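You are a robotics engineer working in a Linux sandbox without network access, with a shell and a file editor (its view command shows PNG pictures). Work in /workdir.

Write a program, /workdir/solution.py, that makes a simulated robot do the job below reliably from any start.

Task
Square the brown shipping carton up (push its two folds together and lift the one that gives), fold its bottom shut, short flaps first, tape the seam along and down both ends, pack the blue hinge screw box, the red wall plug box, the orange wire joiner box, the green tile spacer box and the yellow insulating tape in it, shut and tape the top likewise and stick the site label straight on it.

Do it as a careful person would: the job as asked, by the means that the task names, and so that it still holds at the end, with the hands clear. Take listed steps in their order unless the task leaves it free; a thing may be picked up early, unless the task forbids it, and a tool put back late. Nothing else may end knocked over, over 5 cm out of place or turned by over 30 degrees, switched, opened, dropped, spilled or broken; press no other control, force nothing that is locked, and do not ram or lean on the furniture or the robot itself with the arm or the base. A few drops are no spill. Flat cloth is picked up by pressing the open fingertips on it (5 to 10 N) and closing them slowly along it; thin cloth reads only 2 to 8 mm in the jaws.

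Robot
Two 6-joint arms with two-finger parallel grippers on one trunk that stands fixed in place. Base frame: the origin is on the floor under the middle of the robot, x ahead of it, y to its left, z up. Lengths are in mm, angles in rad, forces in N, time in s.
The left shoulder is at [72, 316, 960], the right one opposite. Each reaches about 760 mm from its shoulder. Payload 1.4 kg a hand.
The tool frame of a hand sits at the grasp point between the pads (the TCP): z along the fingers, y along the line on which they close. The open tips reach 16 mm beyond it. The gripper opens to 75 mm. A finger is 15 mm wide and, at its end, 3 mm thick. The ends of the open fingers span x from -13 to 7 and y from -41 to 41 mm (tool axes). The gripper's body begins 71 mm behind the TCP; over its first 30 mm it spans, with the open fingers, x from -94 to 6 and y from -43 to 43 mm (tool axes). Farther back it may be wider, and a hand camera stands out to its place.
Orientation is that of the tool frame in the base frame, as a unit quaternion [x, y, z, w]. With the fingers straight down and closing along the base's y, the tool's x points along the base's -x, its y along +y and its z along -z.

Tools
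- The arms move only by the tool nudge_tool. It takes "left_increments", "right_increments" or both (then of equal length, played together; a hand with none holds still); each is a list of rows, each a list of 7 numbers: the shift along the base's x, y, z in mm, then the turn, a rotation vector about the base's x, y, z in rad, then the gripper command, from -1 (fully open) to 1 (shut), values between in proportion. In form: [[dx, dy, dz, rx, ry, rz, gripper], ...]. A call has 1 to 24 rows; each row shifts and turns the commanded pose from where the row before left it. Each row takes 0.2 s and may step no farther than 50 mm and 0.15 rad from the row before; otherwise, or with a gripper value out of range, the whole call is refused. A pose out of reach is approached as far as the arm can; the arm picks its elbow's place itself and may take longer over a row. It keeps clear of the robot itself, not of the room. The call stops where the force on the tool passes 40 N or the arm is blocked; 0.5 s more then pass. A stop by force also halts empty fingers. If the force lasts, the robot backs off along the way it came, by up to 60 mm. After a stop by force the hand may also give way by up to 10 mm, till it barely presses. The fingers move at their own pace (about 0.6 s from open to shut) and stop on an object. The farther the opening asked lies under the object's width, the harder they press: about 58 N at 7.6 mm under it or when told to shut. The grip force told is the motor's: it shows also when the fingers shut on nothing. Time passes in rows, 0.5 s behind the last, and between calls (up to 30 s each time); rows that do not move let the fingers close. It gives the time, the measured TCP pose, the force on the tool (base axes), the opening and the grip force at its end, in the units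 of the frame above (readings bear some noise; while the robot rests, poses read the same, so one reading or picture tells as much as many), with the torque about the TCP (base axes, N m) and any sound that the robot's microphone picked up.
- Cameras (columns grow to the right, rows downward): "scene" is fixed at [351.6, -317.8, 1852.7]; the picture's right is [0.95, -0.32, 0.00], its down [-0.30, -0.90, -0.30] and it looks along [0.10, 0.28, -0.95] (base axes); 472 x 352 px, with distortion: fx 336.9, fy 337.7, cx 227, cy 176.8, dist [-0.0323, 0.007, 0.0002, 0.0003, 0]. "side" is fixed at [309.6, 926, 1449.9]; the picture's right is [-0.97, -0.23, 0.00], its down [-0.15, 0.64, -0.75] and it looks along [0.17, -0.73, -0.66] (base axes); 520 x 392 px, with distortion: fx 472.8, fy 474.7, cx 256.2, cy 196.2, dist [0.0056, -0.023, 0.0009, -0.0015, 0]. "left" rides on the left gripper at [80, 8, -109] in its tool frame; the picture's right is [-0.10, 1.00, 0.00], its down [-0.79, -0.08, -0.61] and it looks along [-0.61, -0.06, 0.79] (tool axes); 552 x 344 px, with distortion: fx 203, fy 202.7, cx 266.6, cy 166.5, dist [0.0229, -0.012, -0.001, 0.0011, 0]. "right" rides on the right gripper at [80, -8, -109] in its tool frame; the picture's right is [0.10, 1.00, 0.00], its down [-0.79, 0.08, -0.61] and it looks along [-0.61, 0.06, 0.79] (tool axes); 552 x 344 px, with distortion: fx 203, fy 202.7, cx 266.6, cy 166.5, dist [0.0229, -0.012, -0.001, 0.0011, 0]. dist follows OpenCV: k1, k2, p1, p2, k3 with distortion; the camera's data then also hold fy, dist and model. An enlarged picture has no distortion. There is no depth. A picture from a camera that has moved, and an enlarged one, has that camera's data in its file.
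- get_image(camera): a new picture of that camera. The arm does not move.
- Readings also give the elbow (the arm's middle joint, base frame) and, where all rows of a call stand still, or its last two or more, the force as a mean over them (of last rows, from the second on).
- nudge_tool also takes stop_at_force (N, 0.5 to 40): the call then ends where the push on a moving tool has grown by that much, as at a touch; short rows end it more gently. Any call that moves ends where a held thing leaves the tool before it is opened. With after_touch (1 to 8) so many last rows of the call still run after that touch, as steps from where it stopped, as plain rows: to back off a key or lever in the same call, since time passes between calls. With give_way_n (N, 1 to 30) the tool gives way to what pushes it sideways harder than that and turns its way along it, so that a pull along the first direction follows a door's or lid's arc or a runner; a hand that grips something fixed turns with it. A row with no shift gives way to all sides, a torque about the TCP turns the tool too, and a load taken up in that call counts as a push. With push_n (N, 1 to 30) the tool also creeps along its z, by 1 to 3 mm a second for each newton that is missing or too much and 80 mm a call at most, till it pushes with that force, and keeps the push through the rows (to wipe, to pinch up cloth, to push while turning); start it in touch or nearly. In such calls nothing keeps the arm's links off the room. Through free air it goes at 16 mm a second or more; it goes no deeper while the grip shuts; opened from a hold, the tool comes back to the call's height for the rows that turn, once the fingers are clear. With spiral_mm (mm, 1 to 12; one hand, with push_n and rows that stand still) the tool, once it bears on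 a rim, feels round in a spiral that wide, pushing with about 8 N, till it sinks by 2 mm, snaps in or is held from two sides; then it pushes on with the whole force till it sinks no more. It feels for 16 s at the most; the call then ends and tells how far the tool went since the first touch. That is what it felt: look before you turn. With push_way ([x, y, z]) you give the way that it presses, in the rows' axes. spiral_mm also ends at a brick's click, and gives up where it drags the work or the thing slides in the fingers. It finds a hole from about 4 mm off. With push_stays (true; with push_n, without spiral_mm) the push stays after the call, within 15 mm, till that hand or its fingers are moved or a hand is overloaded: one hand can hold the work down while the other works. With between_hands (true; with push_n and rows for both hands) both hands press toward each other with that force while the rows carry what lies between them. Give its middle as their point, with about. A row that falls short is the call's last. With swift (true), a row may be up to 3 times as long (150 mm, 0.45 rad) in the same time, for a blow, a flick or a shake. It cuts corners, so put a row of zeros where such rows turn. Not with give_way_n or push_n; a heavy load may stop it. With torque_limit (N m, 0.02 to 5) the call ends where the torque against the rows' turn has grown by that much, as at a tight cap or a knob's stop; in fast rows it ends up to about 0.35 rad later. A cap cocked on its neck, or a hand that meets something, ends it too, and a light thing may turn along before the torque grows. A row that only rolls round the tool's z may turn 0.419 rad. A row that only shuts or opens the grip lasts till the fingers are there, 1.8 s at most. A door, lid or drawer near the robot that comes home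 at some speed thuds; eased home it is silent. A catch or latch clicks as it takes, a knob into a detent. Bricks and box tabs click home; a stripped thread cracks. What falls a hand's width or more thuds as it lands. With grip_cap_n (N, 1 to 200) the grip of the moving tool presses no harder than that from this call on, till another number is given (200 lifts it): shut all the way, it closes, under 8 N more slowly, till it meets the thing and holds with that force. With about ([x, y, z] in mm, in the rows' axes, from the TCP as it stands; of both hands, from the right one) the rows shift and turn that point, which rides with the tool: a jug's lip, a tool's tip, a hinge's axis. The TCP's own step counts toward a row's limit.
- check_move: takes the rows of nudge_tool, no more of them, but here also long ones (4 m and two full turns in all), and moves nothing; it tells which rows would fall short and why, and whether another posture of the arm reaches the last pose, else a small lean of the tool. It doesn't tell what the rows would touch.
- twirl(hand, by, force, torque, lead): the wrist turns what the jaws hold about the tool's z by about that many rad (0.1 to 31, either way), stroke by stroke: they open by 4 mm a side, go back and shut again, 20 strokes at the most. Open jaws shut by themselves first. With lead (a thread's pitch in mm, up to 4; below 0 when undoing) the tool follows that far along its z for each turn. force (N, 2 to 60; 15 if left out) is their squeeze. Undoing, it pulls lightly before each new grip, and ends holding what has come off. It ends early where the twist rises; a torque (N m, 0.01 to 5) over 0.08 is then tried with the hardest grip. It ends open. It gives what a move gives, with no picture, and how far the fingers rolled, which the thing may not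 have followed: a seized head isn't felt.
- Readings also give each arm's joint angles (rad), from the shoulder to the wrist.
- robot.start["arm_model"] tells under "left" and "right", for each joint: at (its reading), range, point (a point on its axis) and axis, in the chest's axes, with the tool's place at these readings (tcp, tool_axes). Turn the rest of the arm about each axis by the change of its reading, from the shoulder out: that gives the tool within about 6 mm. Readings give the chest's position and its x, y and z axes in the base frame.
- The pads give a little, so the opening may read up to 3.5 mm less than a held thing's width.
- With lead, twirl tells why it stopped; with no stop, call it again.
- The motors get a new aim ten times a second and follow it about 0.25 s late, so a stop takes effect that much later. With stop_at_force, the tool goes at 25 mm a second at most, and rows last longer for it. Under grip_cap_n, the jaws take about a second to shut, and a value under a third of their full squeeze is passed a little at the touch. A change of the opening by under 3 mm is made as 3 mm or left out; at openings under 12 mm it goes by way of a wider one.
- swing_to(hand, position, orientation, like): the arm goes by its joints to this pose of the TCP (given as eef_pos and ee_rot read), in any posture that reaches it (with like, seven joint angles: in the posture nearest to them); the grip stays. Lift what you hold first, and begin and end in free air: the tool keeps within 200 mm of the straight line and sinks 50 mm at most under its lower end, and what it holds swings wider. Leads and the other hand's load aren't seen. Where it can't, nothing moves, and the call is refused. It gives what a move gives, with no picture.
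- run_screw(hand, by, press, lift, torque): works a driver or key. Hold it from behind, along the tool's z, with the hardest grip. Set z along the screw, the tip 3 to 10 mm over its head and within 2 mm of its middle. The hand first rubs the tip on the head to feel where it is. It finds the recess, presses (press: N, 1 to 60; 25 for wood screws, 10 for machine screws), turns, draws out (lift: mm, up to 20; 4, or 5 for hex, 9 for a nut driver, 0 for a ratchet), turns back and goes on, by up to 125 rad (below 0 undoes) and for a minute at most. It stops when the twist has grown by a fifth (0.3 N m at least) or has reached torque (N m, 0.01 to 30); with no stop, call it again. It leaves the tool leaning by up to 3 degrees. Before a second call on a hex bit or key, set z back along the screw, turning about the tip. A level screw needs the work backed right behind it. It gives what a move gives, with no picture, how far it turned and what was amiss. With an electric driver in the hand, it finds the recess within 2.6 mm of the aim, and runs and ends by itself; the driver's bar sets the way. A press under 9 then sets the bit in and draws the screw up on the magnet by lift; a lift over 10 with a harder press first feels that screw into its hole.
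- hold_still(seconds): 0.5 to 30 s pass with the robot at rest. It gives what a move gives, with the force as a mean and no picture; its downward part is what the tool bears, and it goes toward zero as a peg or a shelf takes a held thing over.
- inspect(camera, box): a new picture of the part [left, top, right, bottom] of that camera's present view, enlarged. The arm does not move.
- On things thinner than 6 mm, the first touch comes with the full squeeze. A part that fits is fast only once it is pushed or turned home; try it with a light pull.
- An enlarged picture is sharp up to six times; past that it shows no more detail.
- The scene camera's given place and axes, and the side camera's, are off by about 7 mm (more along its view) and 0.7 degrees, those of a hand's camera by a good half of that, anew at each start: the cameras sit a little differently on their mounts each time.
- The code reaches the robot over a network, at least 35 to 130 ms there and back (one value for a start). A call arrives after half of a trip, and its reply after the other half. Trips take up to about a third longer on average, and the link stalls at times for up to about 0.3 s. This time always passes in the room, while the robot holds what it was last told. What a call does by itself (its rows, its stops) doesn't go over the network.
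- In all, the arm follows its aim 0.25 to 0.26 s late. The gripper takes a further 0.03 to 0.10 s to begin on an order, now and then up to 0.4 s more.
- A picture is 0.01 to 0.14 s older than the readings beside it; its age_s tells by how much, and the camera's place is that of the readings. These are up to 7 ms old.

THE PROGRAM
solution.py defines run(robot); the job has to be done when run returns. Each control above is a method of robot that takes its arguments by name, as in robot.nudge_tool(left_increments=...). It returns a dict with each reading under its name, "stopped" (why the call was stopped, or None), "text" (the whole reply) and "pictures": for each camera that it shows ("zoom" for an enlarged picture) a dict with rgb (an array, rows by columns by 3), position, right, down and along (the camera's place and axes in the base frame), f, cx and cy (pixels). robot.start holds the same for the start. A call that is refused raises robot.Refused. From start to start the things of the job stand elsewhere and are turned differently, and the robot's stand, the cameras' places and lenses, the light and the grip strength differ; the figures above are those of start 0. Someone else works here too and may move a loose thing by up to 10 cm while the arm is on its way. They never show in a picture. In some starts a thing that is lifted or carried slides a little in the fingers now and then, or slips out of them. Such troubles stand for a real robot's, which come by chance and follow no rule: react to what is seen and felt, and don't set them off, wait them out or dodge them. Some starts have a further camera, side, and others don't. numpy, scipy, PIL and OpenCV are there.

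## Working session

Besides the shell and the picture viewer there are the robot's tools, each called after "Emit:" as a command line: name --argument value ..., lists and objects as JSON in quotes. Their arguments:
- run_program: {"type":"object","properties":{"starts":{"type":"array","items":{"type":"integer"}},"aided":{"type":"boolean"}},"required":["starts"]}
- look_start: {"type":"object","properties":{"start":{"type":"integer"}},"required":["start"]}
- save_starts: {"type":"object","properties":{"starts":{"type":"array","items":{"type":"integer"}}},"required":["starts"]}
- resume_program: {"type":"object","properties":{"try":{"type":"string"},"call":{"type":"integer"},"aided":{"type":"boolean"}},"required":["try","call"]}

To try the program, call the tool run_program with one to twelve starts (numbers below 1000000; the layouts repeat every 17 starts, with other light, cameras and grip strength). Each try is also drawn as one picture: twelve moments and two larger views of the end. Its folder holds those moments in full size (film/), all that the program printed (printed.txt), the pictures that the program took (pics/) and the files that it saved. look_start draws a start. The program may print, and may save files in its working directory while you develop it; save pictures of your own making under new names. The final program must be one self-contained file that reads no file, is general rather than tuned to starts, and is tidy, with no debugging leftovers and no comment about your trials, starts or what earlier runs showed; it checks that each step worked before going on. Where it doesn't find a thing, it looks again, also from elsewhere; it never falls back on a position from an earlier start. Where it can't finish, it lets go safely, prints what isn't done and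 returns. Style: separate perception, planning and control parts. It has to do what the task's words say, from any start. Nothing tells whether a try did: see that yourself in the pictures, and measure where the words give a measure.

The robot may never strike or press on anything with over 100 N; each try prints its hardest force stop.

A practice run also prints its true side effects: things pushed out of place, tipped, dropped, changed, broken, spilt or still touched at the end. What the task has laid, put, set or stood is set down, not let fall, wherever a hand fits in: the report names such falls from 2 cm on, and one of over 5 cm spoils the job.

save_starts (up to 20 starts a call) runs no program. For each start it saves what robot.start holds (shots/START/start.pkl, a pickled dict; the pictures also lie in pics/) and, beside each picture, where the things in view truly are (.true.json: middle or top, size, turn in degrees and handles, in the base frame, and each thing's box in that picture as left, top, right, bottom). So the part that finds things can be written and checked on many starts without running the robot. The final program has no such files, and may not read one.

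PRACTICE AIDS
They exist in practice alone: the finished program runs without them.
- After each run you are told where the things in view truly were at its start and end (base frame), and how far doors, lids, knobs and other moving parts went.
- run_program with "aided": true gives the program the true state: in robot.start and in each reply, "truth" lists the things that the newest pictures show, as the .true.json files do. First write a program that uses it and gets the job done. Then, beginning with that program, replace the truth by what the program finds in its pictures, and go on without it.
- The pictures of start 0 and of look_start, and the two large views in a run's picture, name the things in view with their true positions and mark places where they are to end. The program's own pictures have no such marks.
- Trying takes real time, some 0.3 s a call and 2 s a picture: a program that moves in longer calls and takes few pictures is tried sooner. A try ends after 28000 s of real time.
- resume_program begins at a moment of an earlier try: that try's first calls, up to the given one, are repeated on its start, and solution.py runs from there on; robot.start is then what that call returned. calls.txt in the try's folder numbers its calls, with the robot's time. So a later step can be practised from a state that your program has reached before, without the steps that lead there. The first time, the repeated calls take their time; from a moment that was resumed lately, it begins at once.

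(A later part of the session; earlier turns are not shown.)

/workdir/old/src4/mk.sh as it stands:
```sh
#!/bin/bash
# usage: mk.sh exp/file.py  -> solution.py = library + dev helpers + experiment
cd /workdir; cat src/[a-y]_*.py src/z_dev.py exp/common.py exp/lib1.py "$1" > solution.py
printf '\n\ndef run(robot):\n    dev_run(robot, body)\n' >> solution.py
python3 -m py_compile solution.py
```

```bash
cd /workdir; ls; ls src; wc -l src/*.py; cat mk.sh
```

```text
__pycache__
dry.py
exp
lg
mk.sh
old
pics
runs
sheet.py
shots
solution.py
src
start0
v
a_geom.py
b_robot.py
c_things.py
d_camera.py
e_find.py
f_edges.py
g_calib.py
h_eyes.py
j_route.py
k_poses.py
m_arms.py
n_work.py
p_steps.py
q_run.py
  152 src/a_geom.py
  110 src/b_robot.py
   97 src/c_things.py
  104 src/d_camera.py
   62 src/e_find.py
  119 src/f_edges.py
  108 src/g_calib.py
   47 src/h_eyes.py
  111 src/j_route.py
  241 src/k_poses.py
  108 src/m_arms.py
   47 src/n_work.py
  469 src/p_steps.py
   67 src/q_run.py
 1842 total
#!/bin/bash
# mk.sh            -> final solution.py ;  mk.sh dev [extra.py] -> with the development layer
cd /workdir; cat src/[a-y]_*.py > solution.py
if [ "$1" = dev ]; then cat src/z_dev.py $2 >> solution.py; fi
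python3 -m py_compile solution.py
```

```bash
cd /workdir; cat src/a_geom.py src/b_robot.py src/c_things.py
```

```text
"""Makes up a shipping carton, packs it, tapes it shut and labels it, with two arms.

The file has four parts: models (geometry, robot, things), perception, planning and control.
Lengths are in mm and forces in N. Joint angles are in rad, all other angles in degrees.
"""
import collections
import copy
import functools
import itertools
import math
import re

import cv2
import numpy as np
from scipy.optimize import least_squares
from scipy.spatial.distance import cdist
from scipy.spatial.transform import Rotation


class Trouble(Exception):
    """Something did not go as planned."""


def require(condition, complaint):
    if not condition:
        raise Trouble(complaint)


# ======================================================================================
# MODELS: geometry
# ======================================================================================
X, Y, Z = np.eye(3)
rad, deg = math.radians, math.degrees


def vec(*v):
    return np.array(v, float)


def norm(v):
    return float(np.linalg.norm(v))


def unit(v):
    return np.asarray(v, float) / max(norm(v), 1e-12)


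def sin(degrees):
    return math.sin(rad(degrees))


def cos(degrees):
    return math.cos(rad(degrees))


def wrap(angle, period=360.0):
    return (angle + period / 2) % period - period / 2


def exp_rot(rotation_vector):
    return cv2.Rodrigues(np.array(rotation_vector, float))[0]


def log_rot(R):
    return Rotation.from_matrix(R).as_rotvec()


def rot(axis, degrees):
    return exp_rot(axis * rad(degrees))


class Pose:
    """A rigid frame: position p and axes R (columns). A tool's pose may list the (force, point) loads that it exerts."""

    def __init__(self, p=(0, 0, 0), R=None, loads=()):
        self.p, self.R, self.loads = np.array(p, float), np.eye(3) if R is None else np.array(R, float), loads

    def __mul__(self, other):
        if isinstance(other, Pose):
            return Pose(self.p + self.R @ other.p, self.R @ other.R)
        return np.asarray(other, float) @ self.R.T + self.p

    def inv(self):
        return Pose(-self.R.T @ self.p, self.R.T)

    def moved(self, shift):
        return Pose(self.p + shift, self.R)

    def backed(self, distance):
        return self.moved(-distance * self.R[:, 2])

    def turned(self, R, about):
        return Pose(about + R @ (self.p - about), R @ self.R)

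    def pushing(self, force, point):
        return Pose(self.p, self.R, self.loads + ((np.array(force, float), point),))

    def blend(self, other, t):
        return Pose(self.p + t * (other.p - self.p), exp_rot(t * log_rot(other.R @ self.R.T)) @ self.R)

    def angle_to(self, other):
        return deg(norm(log_rot(other.R @ self.R.T)))

    @property
    def yaw(self):
        return deg(math.atan2(self.R[1, 0], self.R[0, 0]))


def level_pose(x, y, z, yaw):
    return Pose((x, y, z), rot(Z, yaw))


def tool_axes(along, camera_side):
    """Tool axes with the fingers pointing `along` and the hand camera toward `camera_side`."""
    z = unit(along)
    x = unit(camera_side - z * np.dot(camera_side, z))
    return np.column_stack([x, np.cross(z, x), z])


def heading(pitch, azimuth=0.0, roll=0.0):
    """Tool axes with the fingers pitched down and swung to the left; unrolled, the camera is under the hand."""
    return rot(Z, azimuth) @ rot(Y, 90 + pitch) @ rot(Z, roll)


def corners(size):
    return np.array(list(itertools.product((-0.5, 0.5), repeat=3))) * size


def ring(centre, radius):
    turn = np.linspace(0, 2 * math.pi, 32, endpoint=False)
    return np.array(centre, float) + radius * np.column_stack([np.cos(turn), np.sin(turn), 0 * turn])


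class Box:
    """A box of the given size round a pose."""

    def __init__(self, pose, size):
        self.pose, self.half = pose, np.array(size, float) / 2

    def corners(self):
        return self.pose * corners(2 * self.half)


def beads(a, b, radius, gap):
    """Balls (x, y, z, radius) along a line."""
    a, b = np.asarray(a, float), np.asarray(b, float)
    t = np.linspace(0, 1, max(2, math.ceil(norm(b - a) / gap) + 1))[:, None]
    return np.column_stack([a + t * (b - a), np.full(len(t), float(radius))])


def placed(balls, pose):
    return np.column_stack([pose * balls[:, :3], balls[:, 3]])


# ======================================================================================
# MODELS: the robot (each arm has six joints: yaw, three pitches, wrist swing, roll)
# ======================================================================================
HANDS = ('left', 'right')
SIDE = {'left': 1.0, 'right': -1.0}
OTHER = {'left': 'right', 'right': 'left'}
UPPER_ARM, FOREARM, FOREARM_BEND = 264.0, math.hypot(245, 60), math.atan2(60, 245)
WRIST_LINK, TCP_FROM_WRIST = 74.0, vec(44.0, 0, 166.3)
JOINT_LOW = vec(-2.57, -1.52, FOREARM_BEND + 0.12, -1.52, 0.1, -2.045)
JOINT_HIGH = vec(3.0, 2.04, 3.04, 1.52, 3.04, 2.045)
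JOINT_STIFFNESS = vec(80, 80, 80, 10, 10, 10)  # N m / rad
TIP = vec(-2, 0, 16)                           # middle of the shut fingertips, in the tool frame
MOUNT = {'left': Pose((80.1, 7.9, -109.1), exp_rot((-0.4967, -0.5475, 1.6014))),
         'right': Pose((80.1, -7.9, -109.1), exp_rot((-0.5334, -0.484, 1.4153)))}
TRUNK = [Box(Pose((60, 0, 870)), (160, 800, 100)), Box(Pose((40, 0, 1100)), (100, 100, 500))]


def arm_base(hand):
    return vec(60, 300 * SIDE[hand], 960)


def ideal_arm(hand, q):
    """A point on each joint's axis, each axis, and the tool pose, as the robot reckons them at joints q."""
    s = SIDE[hand]
    base = exp_rot(-s * q[0] * Z)
    upper, fore, link = (base @ exp_rot(pitch * Y) for pitch in np.cumsum(q[1:4]) - (0, math.pi / 2, math.pi / 2))
    shoulder = arm_base(hand) + 20 * base[:, 0]
    elbow = shoulder + UPPER_ARM * upper[:, 2]
    pitch = elbow + fore @ vec(245, 0, 60)
    wrist = pitch + WRIST_LINK * link[:, 0]
    R = link @ exp_rot(s * (q[4] - math.pi / 2) * Z) @ exp_rot(-s * q[5] * X) @ np.column_stack([-Z, Y, X])
    axes = np.array([-s * Z, base[:, 1], base[:, 1], base[:, 1], s * link[:, 2], -s * R[:, 2]])
    return np.array([arm_base(hand), shoulder, elbow, pitch, wrist, wrist]), axes, Pose(wrist + R @ TCP_FROM_WRIST, R)


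def ideal_joints(hand, pose):
    """The inverse of ideal_arm; toward a pose that is too far, the arm is stretched straight."""
    s = SIDE[hand]
    wrist = pose.p - pose.R @ TCP_FROM_WRIST - arm_base(hand)
    yaw = math.atan2(wrist[1], wrist[0])
    R = exp_rot(-yaw * Z) @ pose.R
    pitch, swing, roll = math.atan2(-R[2, 2], R[0, 2]), math.asin(np.clip(R[1, 2], -1, 1)), math.atan2(R[1, 0], R[1, 1])
    out, up = math.hypot(*wrist[:2]) - 20 - WRIST_LINK * math.cos(pitch), wrist[2] + WRIST_LINK * math.sin(pitch)
    bend = math.acos(np.clip((out ** 2 + up ** 2 - UPPER_ARM ** 2 - FOREARM ** 2) / (2 * UPPER_ARM * FOREARM), -1, 1))
    shoulder = math.atan2(out, up) - math.atan2(FOREARM * math.sin(bend), UPPER_ARM + FOREARM * math.cos(bend))
    elbow = bend + FOREARM_BEND
    return vec(-s * yaw, shoulder, elbow, wrap(pitch - shoulder - elbow + math.pi / 2, 2 * math.pi), math.pi / 2 + s * swing, -s * roll)


def joint_margin(q):
    return float(min(np.min(q - JOINT_LOW), np.min(JOINT_HIGH - q)))


@functools.lru_cache(maxsize=None)
def hand_balls(width):
    """Balls that outline the hand in its tool frame, at an opening in whole mm."""
    parts = []
    for s in (-1, 1):
        inner, outer = s * (width / 2 + 1.5), s * (width / 2 + 25)
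        for tip, root in (((4, inner, 14), (4, inner, -68)), ((4, inner, 14), (4, outer, -60)),
                          ((-9, inner, 14), (-25, inner, -22)), ((-25, inner, -22), (-88, inner, -66)),
                          ((-9, inner, 14), (-40, outer, -62)), ((4, outer, -62), (-88, outer, -66))):
            parts.append(beads(tip, root, 1.5, 9))
        parts += [beads((-4, s * 33, -84), (-84, s * 33, -84), 12, 16)]
    parts += [beads((x, -17, -84), (x, 17, -84), 12, 17) for x in (-4, -84)]
    parts += [beads((-44, 0, -110), (-44, 0, -166), 33, 20), beads((0, 0, -135), (80, 0, -130), 8, 12),
              beads((88, -8, -124), (88, 8, -124), 20, 16)]
    return np.vstack(parts)


class Arm:
    """An arm as it truly is: sagging, with joint zeros that are off (rad), on a stand that is off, with its camera."""

    def __init__(self, hand, zeros=0.0, stand_shift=0.0, stand_turn=0.0, mount=None):
        self.hand, self.zeros, self.mount = hand, zeros, mount or MOUNT[hand]
        turn = exp_rot(vec(-2 * SIDE[hand], -23, -4 * SIDE[hand]) / 1000 + stand_turn)
        self.stand = Pose().turned(turn, arm_base(hand)).moved(vec(5, 0, -2) + stand_shift)

    def unread(self, q):
        """By how much the joints stand beyond their readings."""
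        wrist = 1.9 * math.sin(q[1] + q[2] + q[3])
        elbow = wrist + 5.2 * math.sin(q[1] + q[2] - FOREARM_BEND)
        shoulder = elbow + 8 * math.sin(q[1])
        return self.zeros + vec(0, 0.8 * shoulder, 1.1 * elbow, 2.5 * wrist, 0, 0) / 1000

    def tool(self, q):
        return self.stand * ideal_arm(self.hand, q + self.unread(q))[2]

    def joints(self, pose):
        q = ideal_joints(self.hand, self.stand.inv() * pose)
        return q - self.unread(q)

    def margin(self, poses):
        return min(joint_margin(self.joints(pose)) for pose in poses)

    def balls(self, q, outline):
        """Balls round the arm's links and round the hand, whose outline is given in the tool frame."""
        (_, shoulder, elbow, pitch, wrist, _), axes, tool = ideal_arm(self.hand, q + self.unread(q))
        motor = wrist + 55 * SIDE[self.hand] * axes[4]
        links = ((0.7 * shoulder + 0.3 * elbow, elbow, 42, 45), (elbow, pitch, 40, 40), (pitch, motor, 38, 35), (wrist, motor, 34, 30))
        return placed(np.vstack([placed(outline, tool)] + [beads(*link) for link in links]), self.stand)

    def command(self, pose):
        """The aim to give the robot so that the soft arm rests at the pose while it exerts the pose's loads."""
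        q = self.joints(pose)
        points, axes, _ = ideal_arm(self.hand, q)
        torque = sum(np.cross(axes, point - points) @ force / 1000 for force, point in pose.loads)
        return ideal_arm(self.hand, np.clip(q + torque / JOINT_STIFFNESS, JOINT_LOW, JOINT_HIGH))[2]


# ======================================================================================
# MODELS: the things of the job
# ======================================================================================
TABLE_Z = 740.0
TABLE = Box(Pose((600, 0, TABLE_Z - 50)), (900, 2000, 100))

CARD = 3.5                            # thickness of the carton's board
INNER_L, INNER_W = 120.0, 85.0        # from the carton's middle to the inside of its walls
LONG_HINGE, SHORT_HINGE = 51.0, 47.0  # from the carton's middle to the flap creases
FLAP = 86.0
HALF_L, HALF_W = INNER_L + CARD / 2, INNER_W + CARD / 2
TOP, END, FLANK = LONG_HINGE + CARD / 2, INNER_L + CARD, INNER_W + CARD
NEAR, FAR, LEFT, RIGHT = range(4)     # the walls and their flaps
INWARD = (X, -X, -Y, Y)
UP, FOLDED = (0, 0, 0, 0), (90, 90, 90, 90)
FLAT = -88.0                          # shear of the carton that is not yet squared up


class Carton(collections.namedtuple('Carton', 'x y yaw lying shear upper lower')):
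    """The carton, resting at x, y. Its frame has x across the seam, y along it and z toward the upper flaps.

    The upper flaps are those that are worked on. Lying, the carton rests on its near wall and has them
    toward the robot. Shear is the slant of the short walls.
    """

    def but(self, **changes):
        return self._replace(**changes)

    def with_flaps(self, angles):
        return self.but(upper=tuple(angles.get(flap, angle) for flap, angle in enumerate(self.upper)))

    @property
    def depth(self):
        """From the middle down to the lower end."""
        return TOP if self.lower == FOLDED else LONG_HINGE + FLAP - 1

    @property
    def ground(self):
        return level_pose(self.x, self.y, TABLE_Z, self.yaw)

    @property
    def pose(self):
        if self.lying:
            return self.ground * Pose((0, INNER_W * sin(self.shear), CARD + INNER_W * cos(self.shear)), rot(Y, -90))
        return self.ground.moved(self.depth * Z)

    def boxes(self):
        pose, across, boxes = self.pose, rot(Z, self.shear) @ X, []
        walls = ((-INNER_W * across, -X, INNER_L, LONG_HINGE), (INNER_W * across, X, INNER_L, LONG_HINGE),
                 (INNER_L * Y, np.cross(Z, across), INNER_W, SHORT_HINGE), (-INNER_L * Y, np.cross(across, Z), INNER_W, SHORT_HINGE))
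        for (middle, out, span, hinge), upper, lower in zip(walls, self.upper, self.lower):
            wall = pose * Pose(middle + out * CARD / 2, np.column_stack([out, np.cross(Z, out), Z]))
            boxes.append(Box(wall, (CARD, 2 * (span + CARD * cos(self.shear)), 2 * hinge)))
            for up, angle in ((1, upper), (-1, lower)):
                boxes.append(Box(wall * Pose(up * hinge * Z, rot(Y, -up * angle)) * Pose(up * FLAP / 2 * Z), (CARD, 2 * span - 5, FLAP)))
        return boxes


Goods = collections.namedtuple('Goods', 'name size colour round')  # a colour is (hue from, hue to, least saturation)
GOODS = (Goods('blue hinge screw box', (90, 52, 38), (105, 125, 100), False),
         Goods('red wall plug box', (95, 55, 40), (-10, 4, 100), False),
         Goods('orange wire joiner box', (75, 48, 36), (5, 16, 135), False),
         Goods('green tile spacer box', (85, 54, 34), (50, 95, 60), False),
         Goods('yellow insulating tape', (56, 56, 19), (18, 36, 135), True))

# The tape gun's frame sits in the middle of its handle: x toward the roller, z along the roll's axis.
GUN_Z, GUN_WEIGHT, GUN_RED = 769.0, 3.9, (-8, 7, 100)
HANDLE, HUB, HUB_RADIUS = (130, 22, 24), vec(123, 25.5, 26), 36.0
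ROLLER, GUN_MASS_CENTRE, GUN_TOE = vec(231, -34, 0), vec(111, 14, 0), vec(241, -1, -29)
GUN_BALLS = np.vstack([beads((-60, 0, 0), (60, 0, 0), 13, 12), beads(ROLLER - 20 * Z, ROLLER + 20 * Z, 12, 10),
                       beads((211, -26, -27), (66, 0, -27), 6, 12)] +
                      [np.column_stack([ring((*HUB[:2], z), 43)[::2], np.full(16, 14)]) for z in (-14, 14)])

# The label's frame has x along it, away from the free end that overhangs the feeder.
LABEL, LABEL_Z = (114, 76, 0.2), 815.0


class Room:
    """Where the things were last seen. A thing that is in a hand or not yet found is left out."""

    def __init__(self):
        self.carton = self.gun = self.feeder = self.board = None
        self.goods = {}

    def boxes(self, without=()):
        boxes = [Box(pose, goods.size) for goods, pose in self.goods.items() if goods not in without]
        if self.carton and 'carton' not in without:
            boxes += self.carton.boxes()
        if self.gun and 'gun' not in without:
            boxes.append(Box(self.gun * Pose((90, 17, 0)), (307, 125, 58)))
        if self.feeder:
            boxes.append(Box(self.feeder * Pose((28, 0, -39)), (120, 118, 75)))
        if self.board:
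            boxes.append(Box(self.board * Pose(R=rot(Y, 30)) * Pose((10, 0, 150)), (20, 440, 300)))
        return boxes
```

```bash
cd /workdir; cat src/d_camera.py src/e_find.py src/f_edges.py
```

```text
# ======================================================================================
# PERCEPTION: pictures
# ======================================================================================
class View:
    """A picture with the pinhole camera that took it."""

    def __init__(self, picture, pose=None):
        self.rgb = np.ascontiguousarray(picture['rgb'])
        axes = np.column_stack([picture['right'], picture['down'], picture['along']])
        self.pose = pose or Pose(picture['position'], Rotation.from_matrix(axes).as_matrix())
        self.K = np.array([[picture['f'], 0, picture['cx']], [0, picture.get('fy', picture['f']), picture['cy']], [0, 0, 1.]])
        self.dist = np.array(picture.get('dist', np.zeros(5)), float)
        self.size = np.array(self.rgb.shape[1::-1])

    def seen_from(self, pose):
        view = copy.copy(self)
        view.pose = pose
        return view

    def project(self, points):
        c = self.pose.inv() * points
        depth = np.maximum(c[..., 2], 1e-3)
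        x, y = np.clip(c[..., 0] / depth, -9, 9), np.clip(c[..., 1] / depth, -9, 9)
        k1, k2, p1, p2 = self.dist[:4]
        r2 = np.minimum(x * x + y * y, 2.8)
        g = 1 + k1 * r2 + k2 * r2 * r2
        u = x * g + 2 * p1 * x * y + p2 * (r2 + 2 * x * x)
        v = y * g + p1 * (r2 + 2 * y * y) + 2 * p2 * x * y
        return np.stack([self.K[0, 0] * u + self.K[0, 2], self.K[1, 1] * v + self.K[1, 2]], -1)

    def normalised(self, pixels):
        return cv2.undistortPoints(pixels.reshape(-1, 1, 2), self.K, self.dist).reshape(pixels.shape)

    def inside(self, pixels, margin=0):
        return np.all((pixels >= margin) & (pixels <= self.size - 1 - margin), -1)

    def sample(self, points):
        """Colours at a 2-D array of points in space, and which of the points the picture shows."""
        pixels = self.project(points).astype(np.float32)
        seen = self.inside(pixels, 1) & ((points - self.pose.p) @ self.pose.R[:, 2] > 20)
        return cv2.remap(self.rgb, pixels[..., 0], pixels[..., 1], cv2.INTER_LINEAR), seen

    def window(self, points):
        """The box of pixels, shaped like the picture, that holds the points."""
        pixels = self.project(points)
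        low, high = pixels.min(0), pixels.max(0)
        half = np.clip(((high - low) / self.size).max(), 1 / 6, 1) * self.size / 2
        middle = np.clip((low + high) / 2, half, self.size - half)
        return [int(round(v)) for v in (*(middle - half), *(middle + half))]


def disc(radius):
    return cv2.getStructuringElement(cv2.MORPH_ELLIPSE, (2 * round(radius) + 1,) * 2)


DIRECTIONS = ring((0, 0, 0), 1)[:, :2]


class Chart:
    """Pictures taken from one place, laid flat on a level: columns run along x and rows along y."""

    def __init__(self, views, low, high, z, step=1.25):
        self.eye, self.low, self.z, self.step = views[0].pose.p, np.array(low, float), z, step
        x, y = np.meshgrid(np.arange(low[0], high[0], step), np.arange(low[1], high[1], step))
        self.points = np.dstack([x, y, np.full_like(x, z)])
        self.paint(views)

    def paint(self, views):
        self.rgb = np.zeros(self.points.shape, np.uint8)
        for view in views:
            colours, seen = view.sample(self.points)
            self.rgb[seen] = colours[seen]
        self.hsv = cv2.cvtColor(cv2.GaussianBlur(self.rgb, (0, 0), 0.8), cv2.COLOR_RGB2HSV).astype(np.int16)

    def coloured(self, low, high, saturation):
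        hue = (self.hsv[..., 0] - low) % 180
        return (hue <= high - low) & (self.hsv[..., 1] >= saturation) & (self.hsv[..., 2] > 25)

    def patches(self, mask, least, close=3.0, thin=2.0):
        """Convex outlines (x, y) of the mask's patches of at least that area, the largest first."""
        mask = cv2.morphologyEx(mask.astype(np.uint8), cv2.MORPH_CLOSE, disc(close / self.step))
        cv2.drawContours(mask, cv2.findContours(mask, cv2.RETR_EXTERNAL, cv2.CHAIN_APPROX_SIMPLE)[0], -1, 1, cv2.FILLED)
        mask = cv2.morphologyEx(mask, cv2.MORPH_OPEN, disc(thin / self.step))
        hulls = [cv2.convexHull(c) for c in cv2.findContours(mask, cv2.RETR_EXTERNAL, cv2.CHAIN_APPROX_SIMPLE)[0]]
        hulls = [(self.low + self.step * h[:, 0]).astype(np.float32) for h in hulls]
        return sorted((h for h in hulls if cv2.contourArea(h) >= least), key=cv2.contourArea, reverse=True)

    def shadow(self, points):
        """Where points in space show on the chart."""
        return self.eye[:2] + (points - self.eye)[..., :2] * ((self.z - self.eye[2]) / (points[..., 2:] - self.eye[2]))

    def fit(self, pairs, z, yaws):
        """The level pose that lays each shape's outline on its patch, and the misfit in mm."""
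        reach = [(patch @ DIRECTIONS.T).max(0) for _, patch in pairs]

        def misfit(x):
            pose = level_pose(x[0], x[1], z, x[2])
            gaps = np.concatenate([(self.shadow(pose * shape) @ DIRECTIONS.T).max(0) - r for (shape, _), r in zip(pairs, reach)])
            return gaps - np.clip(np.median(gaps), -1.5, 1.5)

        best = min((least_squares(misfit, [*pairs[0][1].mean(0), yaw], loss='cauchy') for yaw in yaws), key=lambda r: r.cost)
        return level_pose(best.x[0], best.x[1], z, best.x[2]), float(np.sqrt(np.mean(best.fun ** 2)))


# ======================================================================================
# PERCEPTION: things on the table, by their coloured outlines
# ======================================================================================
Sighting = collections.namedtuple('Sighting', 'pose misfit')
NOT_SEEN = Sighting(None, math.inf)


def best_of(fits):
    return min((Sighting(*f) for f in fits), key=lambda s: s.misfit, default=NOT_SEEN)


def long_way(patch):
    _, (a, b), angle = cv2.minAreaRect(patch)
    return angle if a > b else angle + 90


def find_goods(chart, goods, foot=TABLE_Z):
    length, width, height = goods.size
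    shape = np.vstack([ring((0, 0, s * height / 2), length / 2) for s in (-1, 1)]) if goods.round else corners(goods.size)
    patches = [p for p in chart.patches(chart.coloured(*goods.colour), 0.3 * length * width) if cv2.contourArea(p) < 3.5 * length * width]
    return best_of(chart.fit([(shape, p)], foot + height / 2, long_way(p) + (vec(0) if goods.round else vec(0, -35, 35, 90)))
                   for p in patches[:5])


def find_gun(chart):
    patches = chart.patches(chart.coloured(*GUN_RED), 1500, close=1.5)[:6]
    fits = []
    for handle, hub in itertools.permutations(patches, 2):
        way = np.subtract(cv2.minAreaRect(hub)[0], cv2.minAreaRect(handle)[0])
        if abs(norm(way) - norm(HUB[:2])) < 45:
            fits.append(chart.fit([(corners(HANDLE), handle), (ring(HUB, HUB_RADIUS), hub)], GUN_Z, [deg(math.atan2(way[1], way[0])) - 11]))
    return best_of(fits)


def find_label(chart):
    """The white label, on a chart at its own height; its fixed end is the one with the dark feeder behind it."""
    blue, area = cv2.GaussianBlur(chart.rgb[..., 2], (0, 0), 0.8), LABEL[0] * LABEL[1]
    patches = [p for level in range(70, 250, 15) for p in chart.patches(blue > level, 0.6 * area, close=4, thin=7)]
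    patches = sorted(patches, key=lambda p: abs(cv2.contourArea(p) - area))[:8]
    found = best_of(chart.fit([(corners(vec(*LABEL) - (3, 3, 0)), p)], chart.z, [long_way(p)]) for p in patches)
    if found.pose is None:
        return found
    beside = np.array([[x, y, 0] for x in (48, 56, 64) for y in (-48, 48)] + [[70, y, 0] for y in (-25, 0, 25)])
    ways = [found.pose, found.pose * Pose(R=rot(Z, 180))]
    pixels = [(((way * beside)[:, :2] - chart.low) / chart.step).astype(int).clip(0, np.array(blue.shape[::-1]) - 1) for way in ways]
    return Sighting(ways[int(np.argmin([chart.hsv[p[:, 1], p[:, 0], 2].mean() for p in pixels]))], found.misfit)


def find_board(chart):
    """The middle of the white instruction board's foot, x pointing behind it."""
    blue = chart.rgb[..., 2]
    table, fits = np.median(blue[chart.coloured(8, 35, 30)]), []
    for level in (1.2, 1.35, 1.5, 1.7):
        for patch in chart.patches((blue > level * table) & (chart.points[..., 0] > 480), 25000, close=6, thin=16):
            outline = cv2.approxPolyDP(patch, 5, True)[:, 0].astype(float)
            sides = [(a, b) for a, b in zip(outline, np.roll(outline, 1, 0)) if abs(b[1] - a[1]) > 200]
            for a, b in sorted(sides, key=lambda s: s[0][0] + s[1][0])[:1]:
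                yaw = wrap(deg(math.atan2(a[0] - b[0], b[1] - a[1])), 180)
                fits.append((level_pose(*(a + b) / 2, TABLE_Z, yaw), abs(norm(b - a) - 405) / 15))
    return best_of(fits)


# ======================================================================================
# PERCEPTION: the carton, by its edges
# ======================================================================================
def box_edges(boxes, piece):
    """The boxes' longer edges in short pieces: their two ends, and a point just outside each."""
    pieces = []
    for box in boxes:
        for a, b, c in ((0, 1, 2), (1, 2, 0), (2, 0, 1)):
            if box.half[a] > 10:
                cuts = np.linspace(-box.half[a], box.half[a], max(1, round(2 * box.half[a] / piece)) + 1)
                local = np.zeros((4, len(cuts) - 1, 3, 3))
                local[..., a] = np.column_stack([cuts[:-1], cuts[1:], (cuts[:-1] + cuts[1:]) / 2])
                local[..., b] = vec(1, 1, -1, -1)[:, None, None] * (box.half[b] + vec(0, 0, 0.4))
                local[..., c] = vec(1, -1, 1, -1)[:, None, None] * (box.half[c] + vec(0, 0, 0.4))
                pieces.append(box.pose * local.reshape(-1, 3, 3))
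    return np.vstack(pieces)


def in_sight(eye, points, boxes, balls):
    """Which points neither the boxes nor the balls hide from the eye."""
    free = np.ones(len(points), bool)
    for box in boxes:
        start, way = (points - box.pose.p) @ box.pose.R, (eye - points) @ box.pose.R + 1e-9
        ends = np.stack([(-box.half - start) / way, (box.half - start) / way])
        enter, leave = ends.min(0).max(1), ends.max(0).min(1)
        free &= (enter > leave) | (leave < 0) | (enter > 1)
    if balls is not None:
        far = np.linalg.norm(points - eye, axis=1)[:, None]
        offset = balls[:, :3] - eye
        along = (points - eye) / far @ offset.T
        free &= ~((along > 0) & (along < far) & ((offset ** 2).sum(1) - along ** 2 < (balls[:, 3] + 3) ** 2)).any(1)
    return free


def edge_profiles(view, ends, normals, reach):
    """For each piece of edge, how much of an edge the picture shows at each half pixel across it."""
    picture = cv2.GaussianBlur(np.log(view.rgb.astype(np.float32) + 10), (0, 0), 0.6)
    along = np.linspace(0.12, 0.88, 9)[:, None, None]
    across = np.arange(-2 * reach - 1, 2 * reach + 2)[:, None] / 2
    spots = (ends[:, None, None, 0] * (1 - along) + ends[:, None, None, 1] * along + normals[:, None, None] * across).astype(np.float32)
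    rows = spots.reshape(-1, len(across), 2)
    colours = cv2.remap(picture, rows[..., 0], rows[..., 1], cv2.INTER_LINEAR, borderMode=cv2.BORDER_REPLICATE)
    colours = colours.reshape(*spots.shape[:3], 3)
    slope = np.median(colours[:, :, 2:] - colours[:, :, :-2], axis=1)
    strength = np.abs(slope.mean(-1)) + np.abs(slope[..., 0] - slope[..., 2])
    return strength / (strength + 0.03)


def fit_edges(views, build, start, spread, hidden=None, piece=28.0):
    """Parameters for which the boxes that `build` makes of them lie on the pictures' edges.

    Also gives the share of the edges in sight that the pictures bear out.
    """
    x, start, spread = np.array(start, float), np.array(start, float), np.array(spread, float)
    rng = np.random.default_rng(0)
    for scale in (1.0, 0.4, 0.15, 0.05):
        boxes, tables, slopes = build(x), [], []
        pieces = box_edges(boxes, piece)
        nudged = [box_edges(build(x + d), piece)[:, 2] for d in np.diag(0.01 * spread)]
        for view in views:
            pixels = view.project(pieces)
            way = pixels[:, 1] - pixels[:, 0]
            length = np.linalg.norm(way, axis=1) + 1e-9
            keep = view.inside(pixels, 2).all(1) & (length > 5) & (pieces[:, 2, 2] > TABLE_Z - 2)
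            keep &= ((pieces[:, 2] - view.pose.p) @ view.pose.R[:, 2] > 30) & in_sight(view.pose.p, pieces[:, 2], boxes, hidden)
            if keep.any():
                normals = (way[:, ::-1] * (1, -1) / length[:, None])[keep]
                slope = scale * np.column_stack([((view.project(n[keep]) - pixels[keep, 2]) * normals).sum(1) * 100 for n in nudged])
                tables.append((view, pixels[keep, :2], normals))
                slopes.append(slope)
        if not tables:
            return x, 0.0
        slopes = np.vstack(slopes)
        reach = int(min(120, 8 + 2.5 * np.linalg.norm(slopes, axis=1).max()))
        profiles = np.vstack([edge_profiles(*t, reach) for t in tables])
        mean, deviation, rows = np.zeros(len(x)), np.ones(len(x)), np.arange(len(profiles))
        for _ in range(12):
            blur = max(0.6, 0.25 * np.median(np.linalg.norm(slopes * deviation, axis=1)))
            table = cv2.GaussianBlur(profiles, (0, 1), 2 * blur) - cv2.blur(profiles, (int(16 * blur) + 25, 1))
            trials = mean + deviation * rng.normal(size=(2500, len(x)))
            columns = np.clip(2 * (trials @ slopes.T + reach), 0, 4 * reach).round().astype(int)
            score = table[rows, columns].mean(1) - 0.001 * (((x + scale * spread * trials - start) / spread) ** 2).sum(1)
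            elite = trials[np.argsort(score)[-60:]]
            mean, deviation = elite.mean(0), 0.3 * deviation + 0.7 * elite.std(0)
        x = x + scale * spread * mean
    near = np.clip(2 * (slopes @ mean + reach)[:, None] + np.arange(-2, 3), 0, 4 * reach).round().astype(int)
    return x, float(np.mean(profiles[rows[:, None], near].max(1) > 0.3))


def fit_carton(views, guess, hidden, spread):
    """The carton near a guess, and the share of its edges that were found; `spread` is in mm and degrees."""
    flat = guess.shear == FLAT
    start = (guess.x, guess.y, guess.yaw) + (() if flat else (guess.shear,) if guess.lying else (guess.shear, *guess.upper))
    spreads = (spread, spread, spread / 4, spread / 2) + tuple(spread / 2 if angle else 2 for angle in guess.upper)

    def carton(x):
        return guess.but(x=x[0], y=x[1], yaw=x[2], shear=FLAT if flat else x[3], upper=tuple(x[4:]) or guess.upper)

    x, share = fit_edges(views, lambda x: carton(x).boxes(), start, spreads[:len(start)], hidden)
    return carton(x), share


def guess_flat_carton(chart):
    """The flat carton, roughly, from the two dark slots between its flaps."""
    grey = np.log(chart.rgb.mean(-1, dtype=np.float32) + 10)
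    card = cv2.blur(chart.coloured(8, 30, 45).astype(np.float32), (21, 21)) > 0.6
    dark = cv2.blur(np.minimum(cv2.morphologyEx(grey, cv2.MORPH_BLACKHAT, disc(6 / chart.step)), 0.5) * card, (3, 3))
    along = np.arange(-132, 133, 6)
    weights = np.where(np.abs(along) > LONG_HINGE, 1.0, -0.7)
    guesses = []
    for yaw in range(-40, 41, 2):
        shifts = np.outer(along / chart.step, (cos(yaw), sin(yaw))).round().astype(int)
        score = sum(w * np.roll(dark, -s[::-1], (0, 1)) for w, s in zip(weights, shifts))
        row, column = np.unravel_index(np.argmax(score), score.shape)
        guesses.append((score[row, column], (*chart.points[row, column], yaw)))
    slots = level_pose(*max(guesses)[1])
    return Carton(*(slots * (50 * Y))[:2], slots.yaw, True, FLAT, UP, UP)
```

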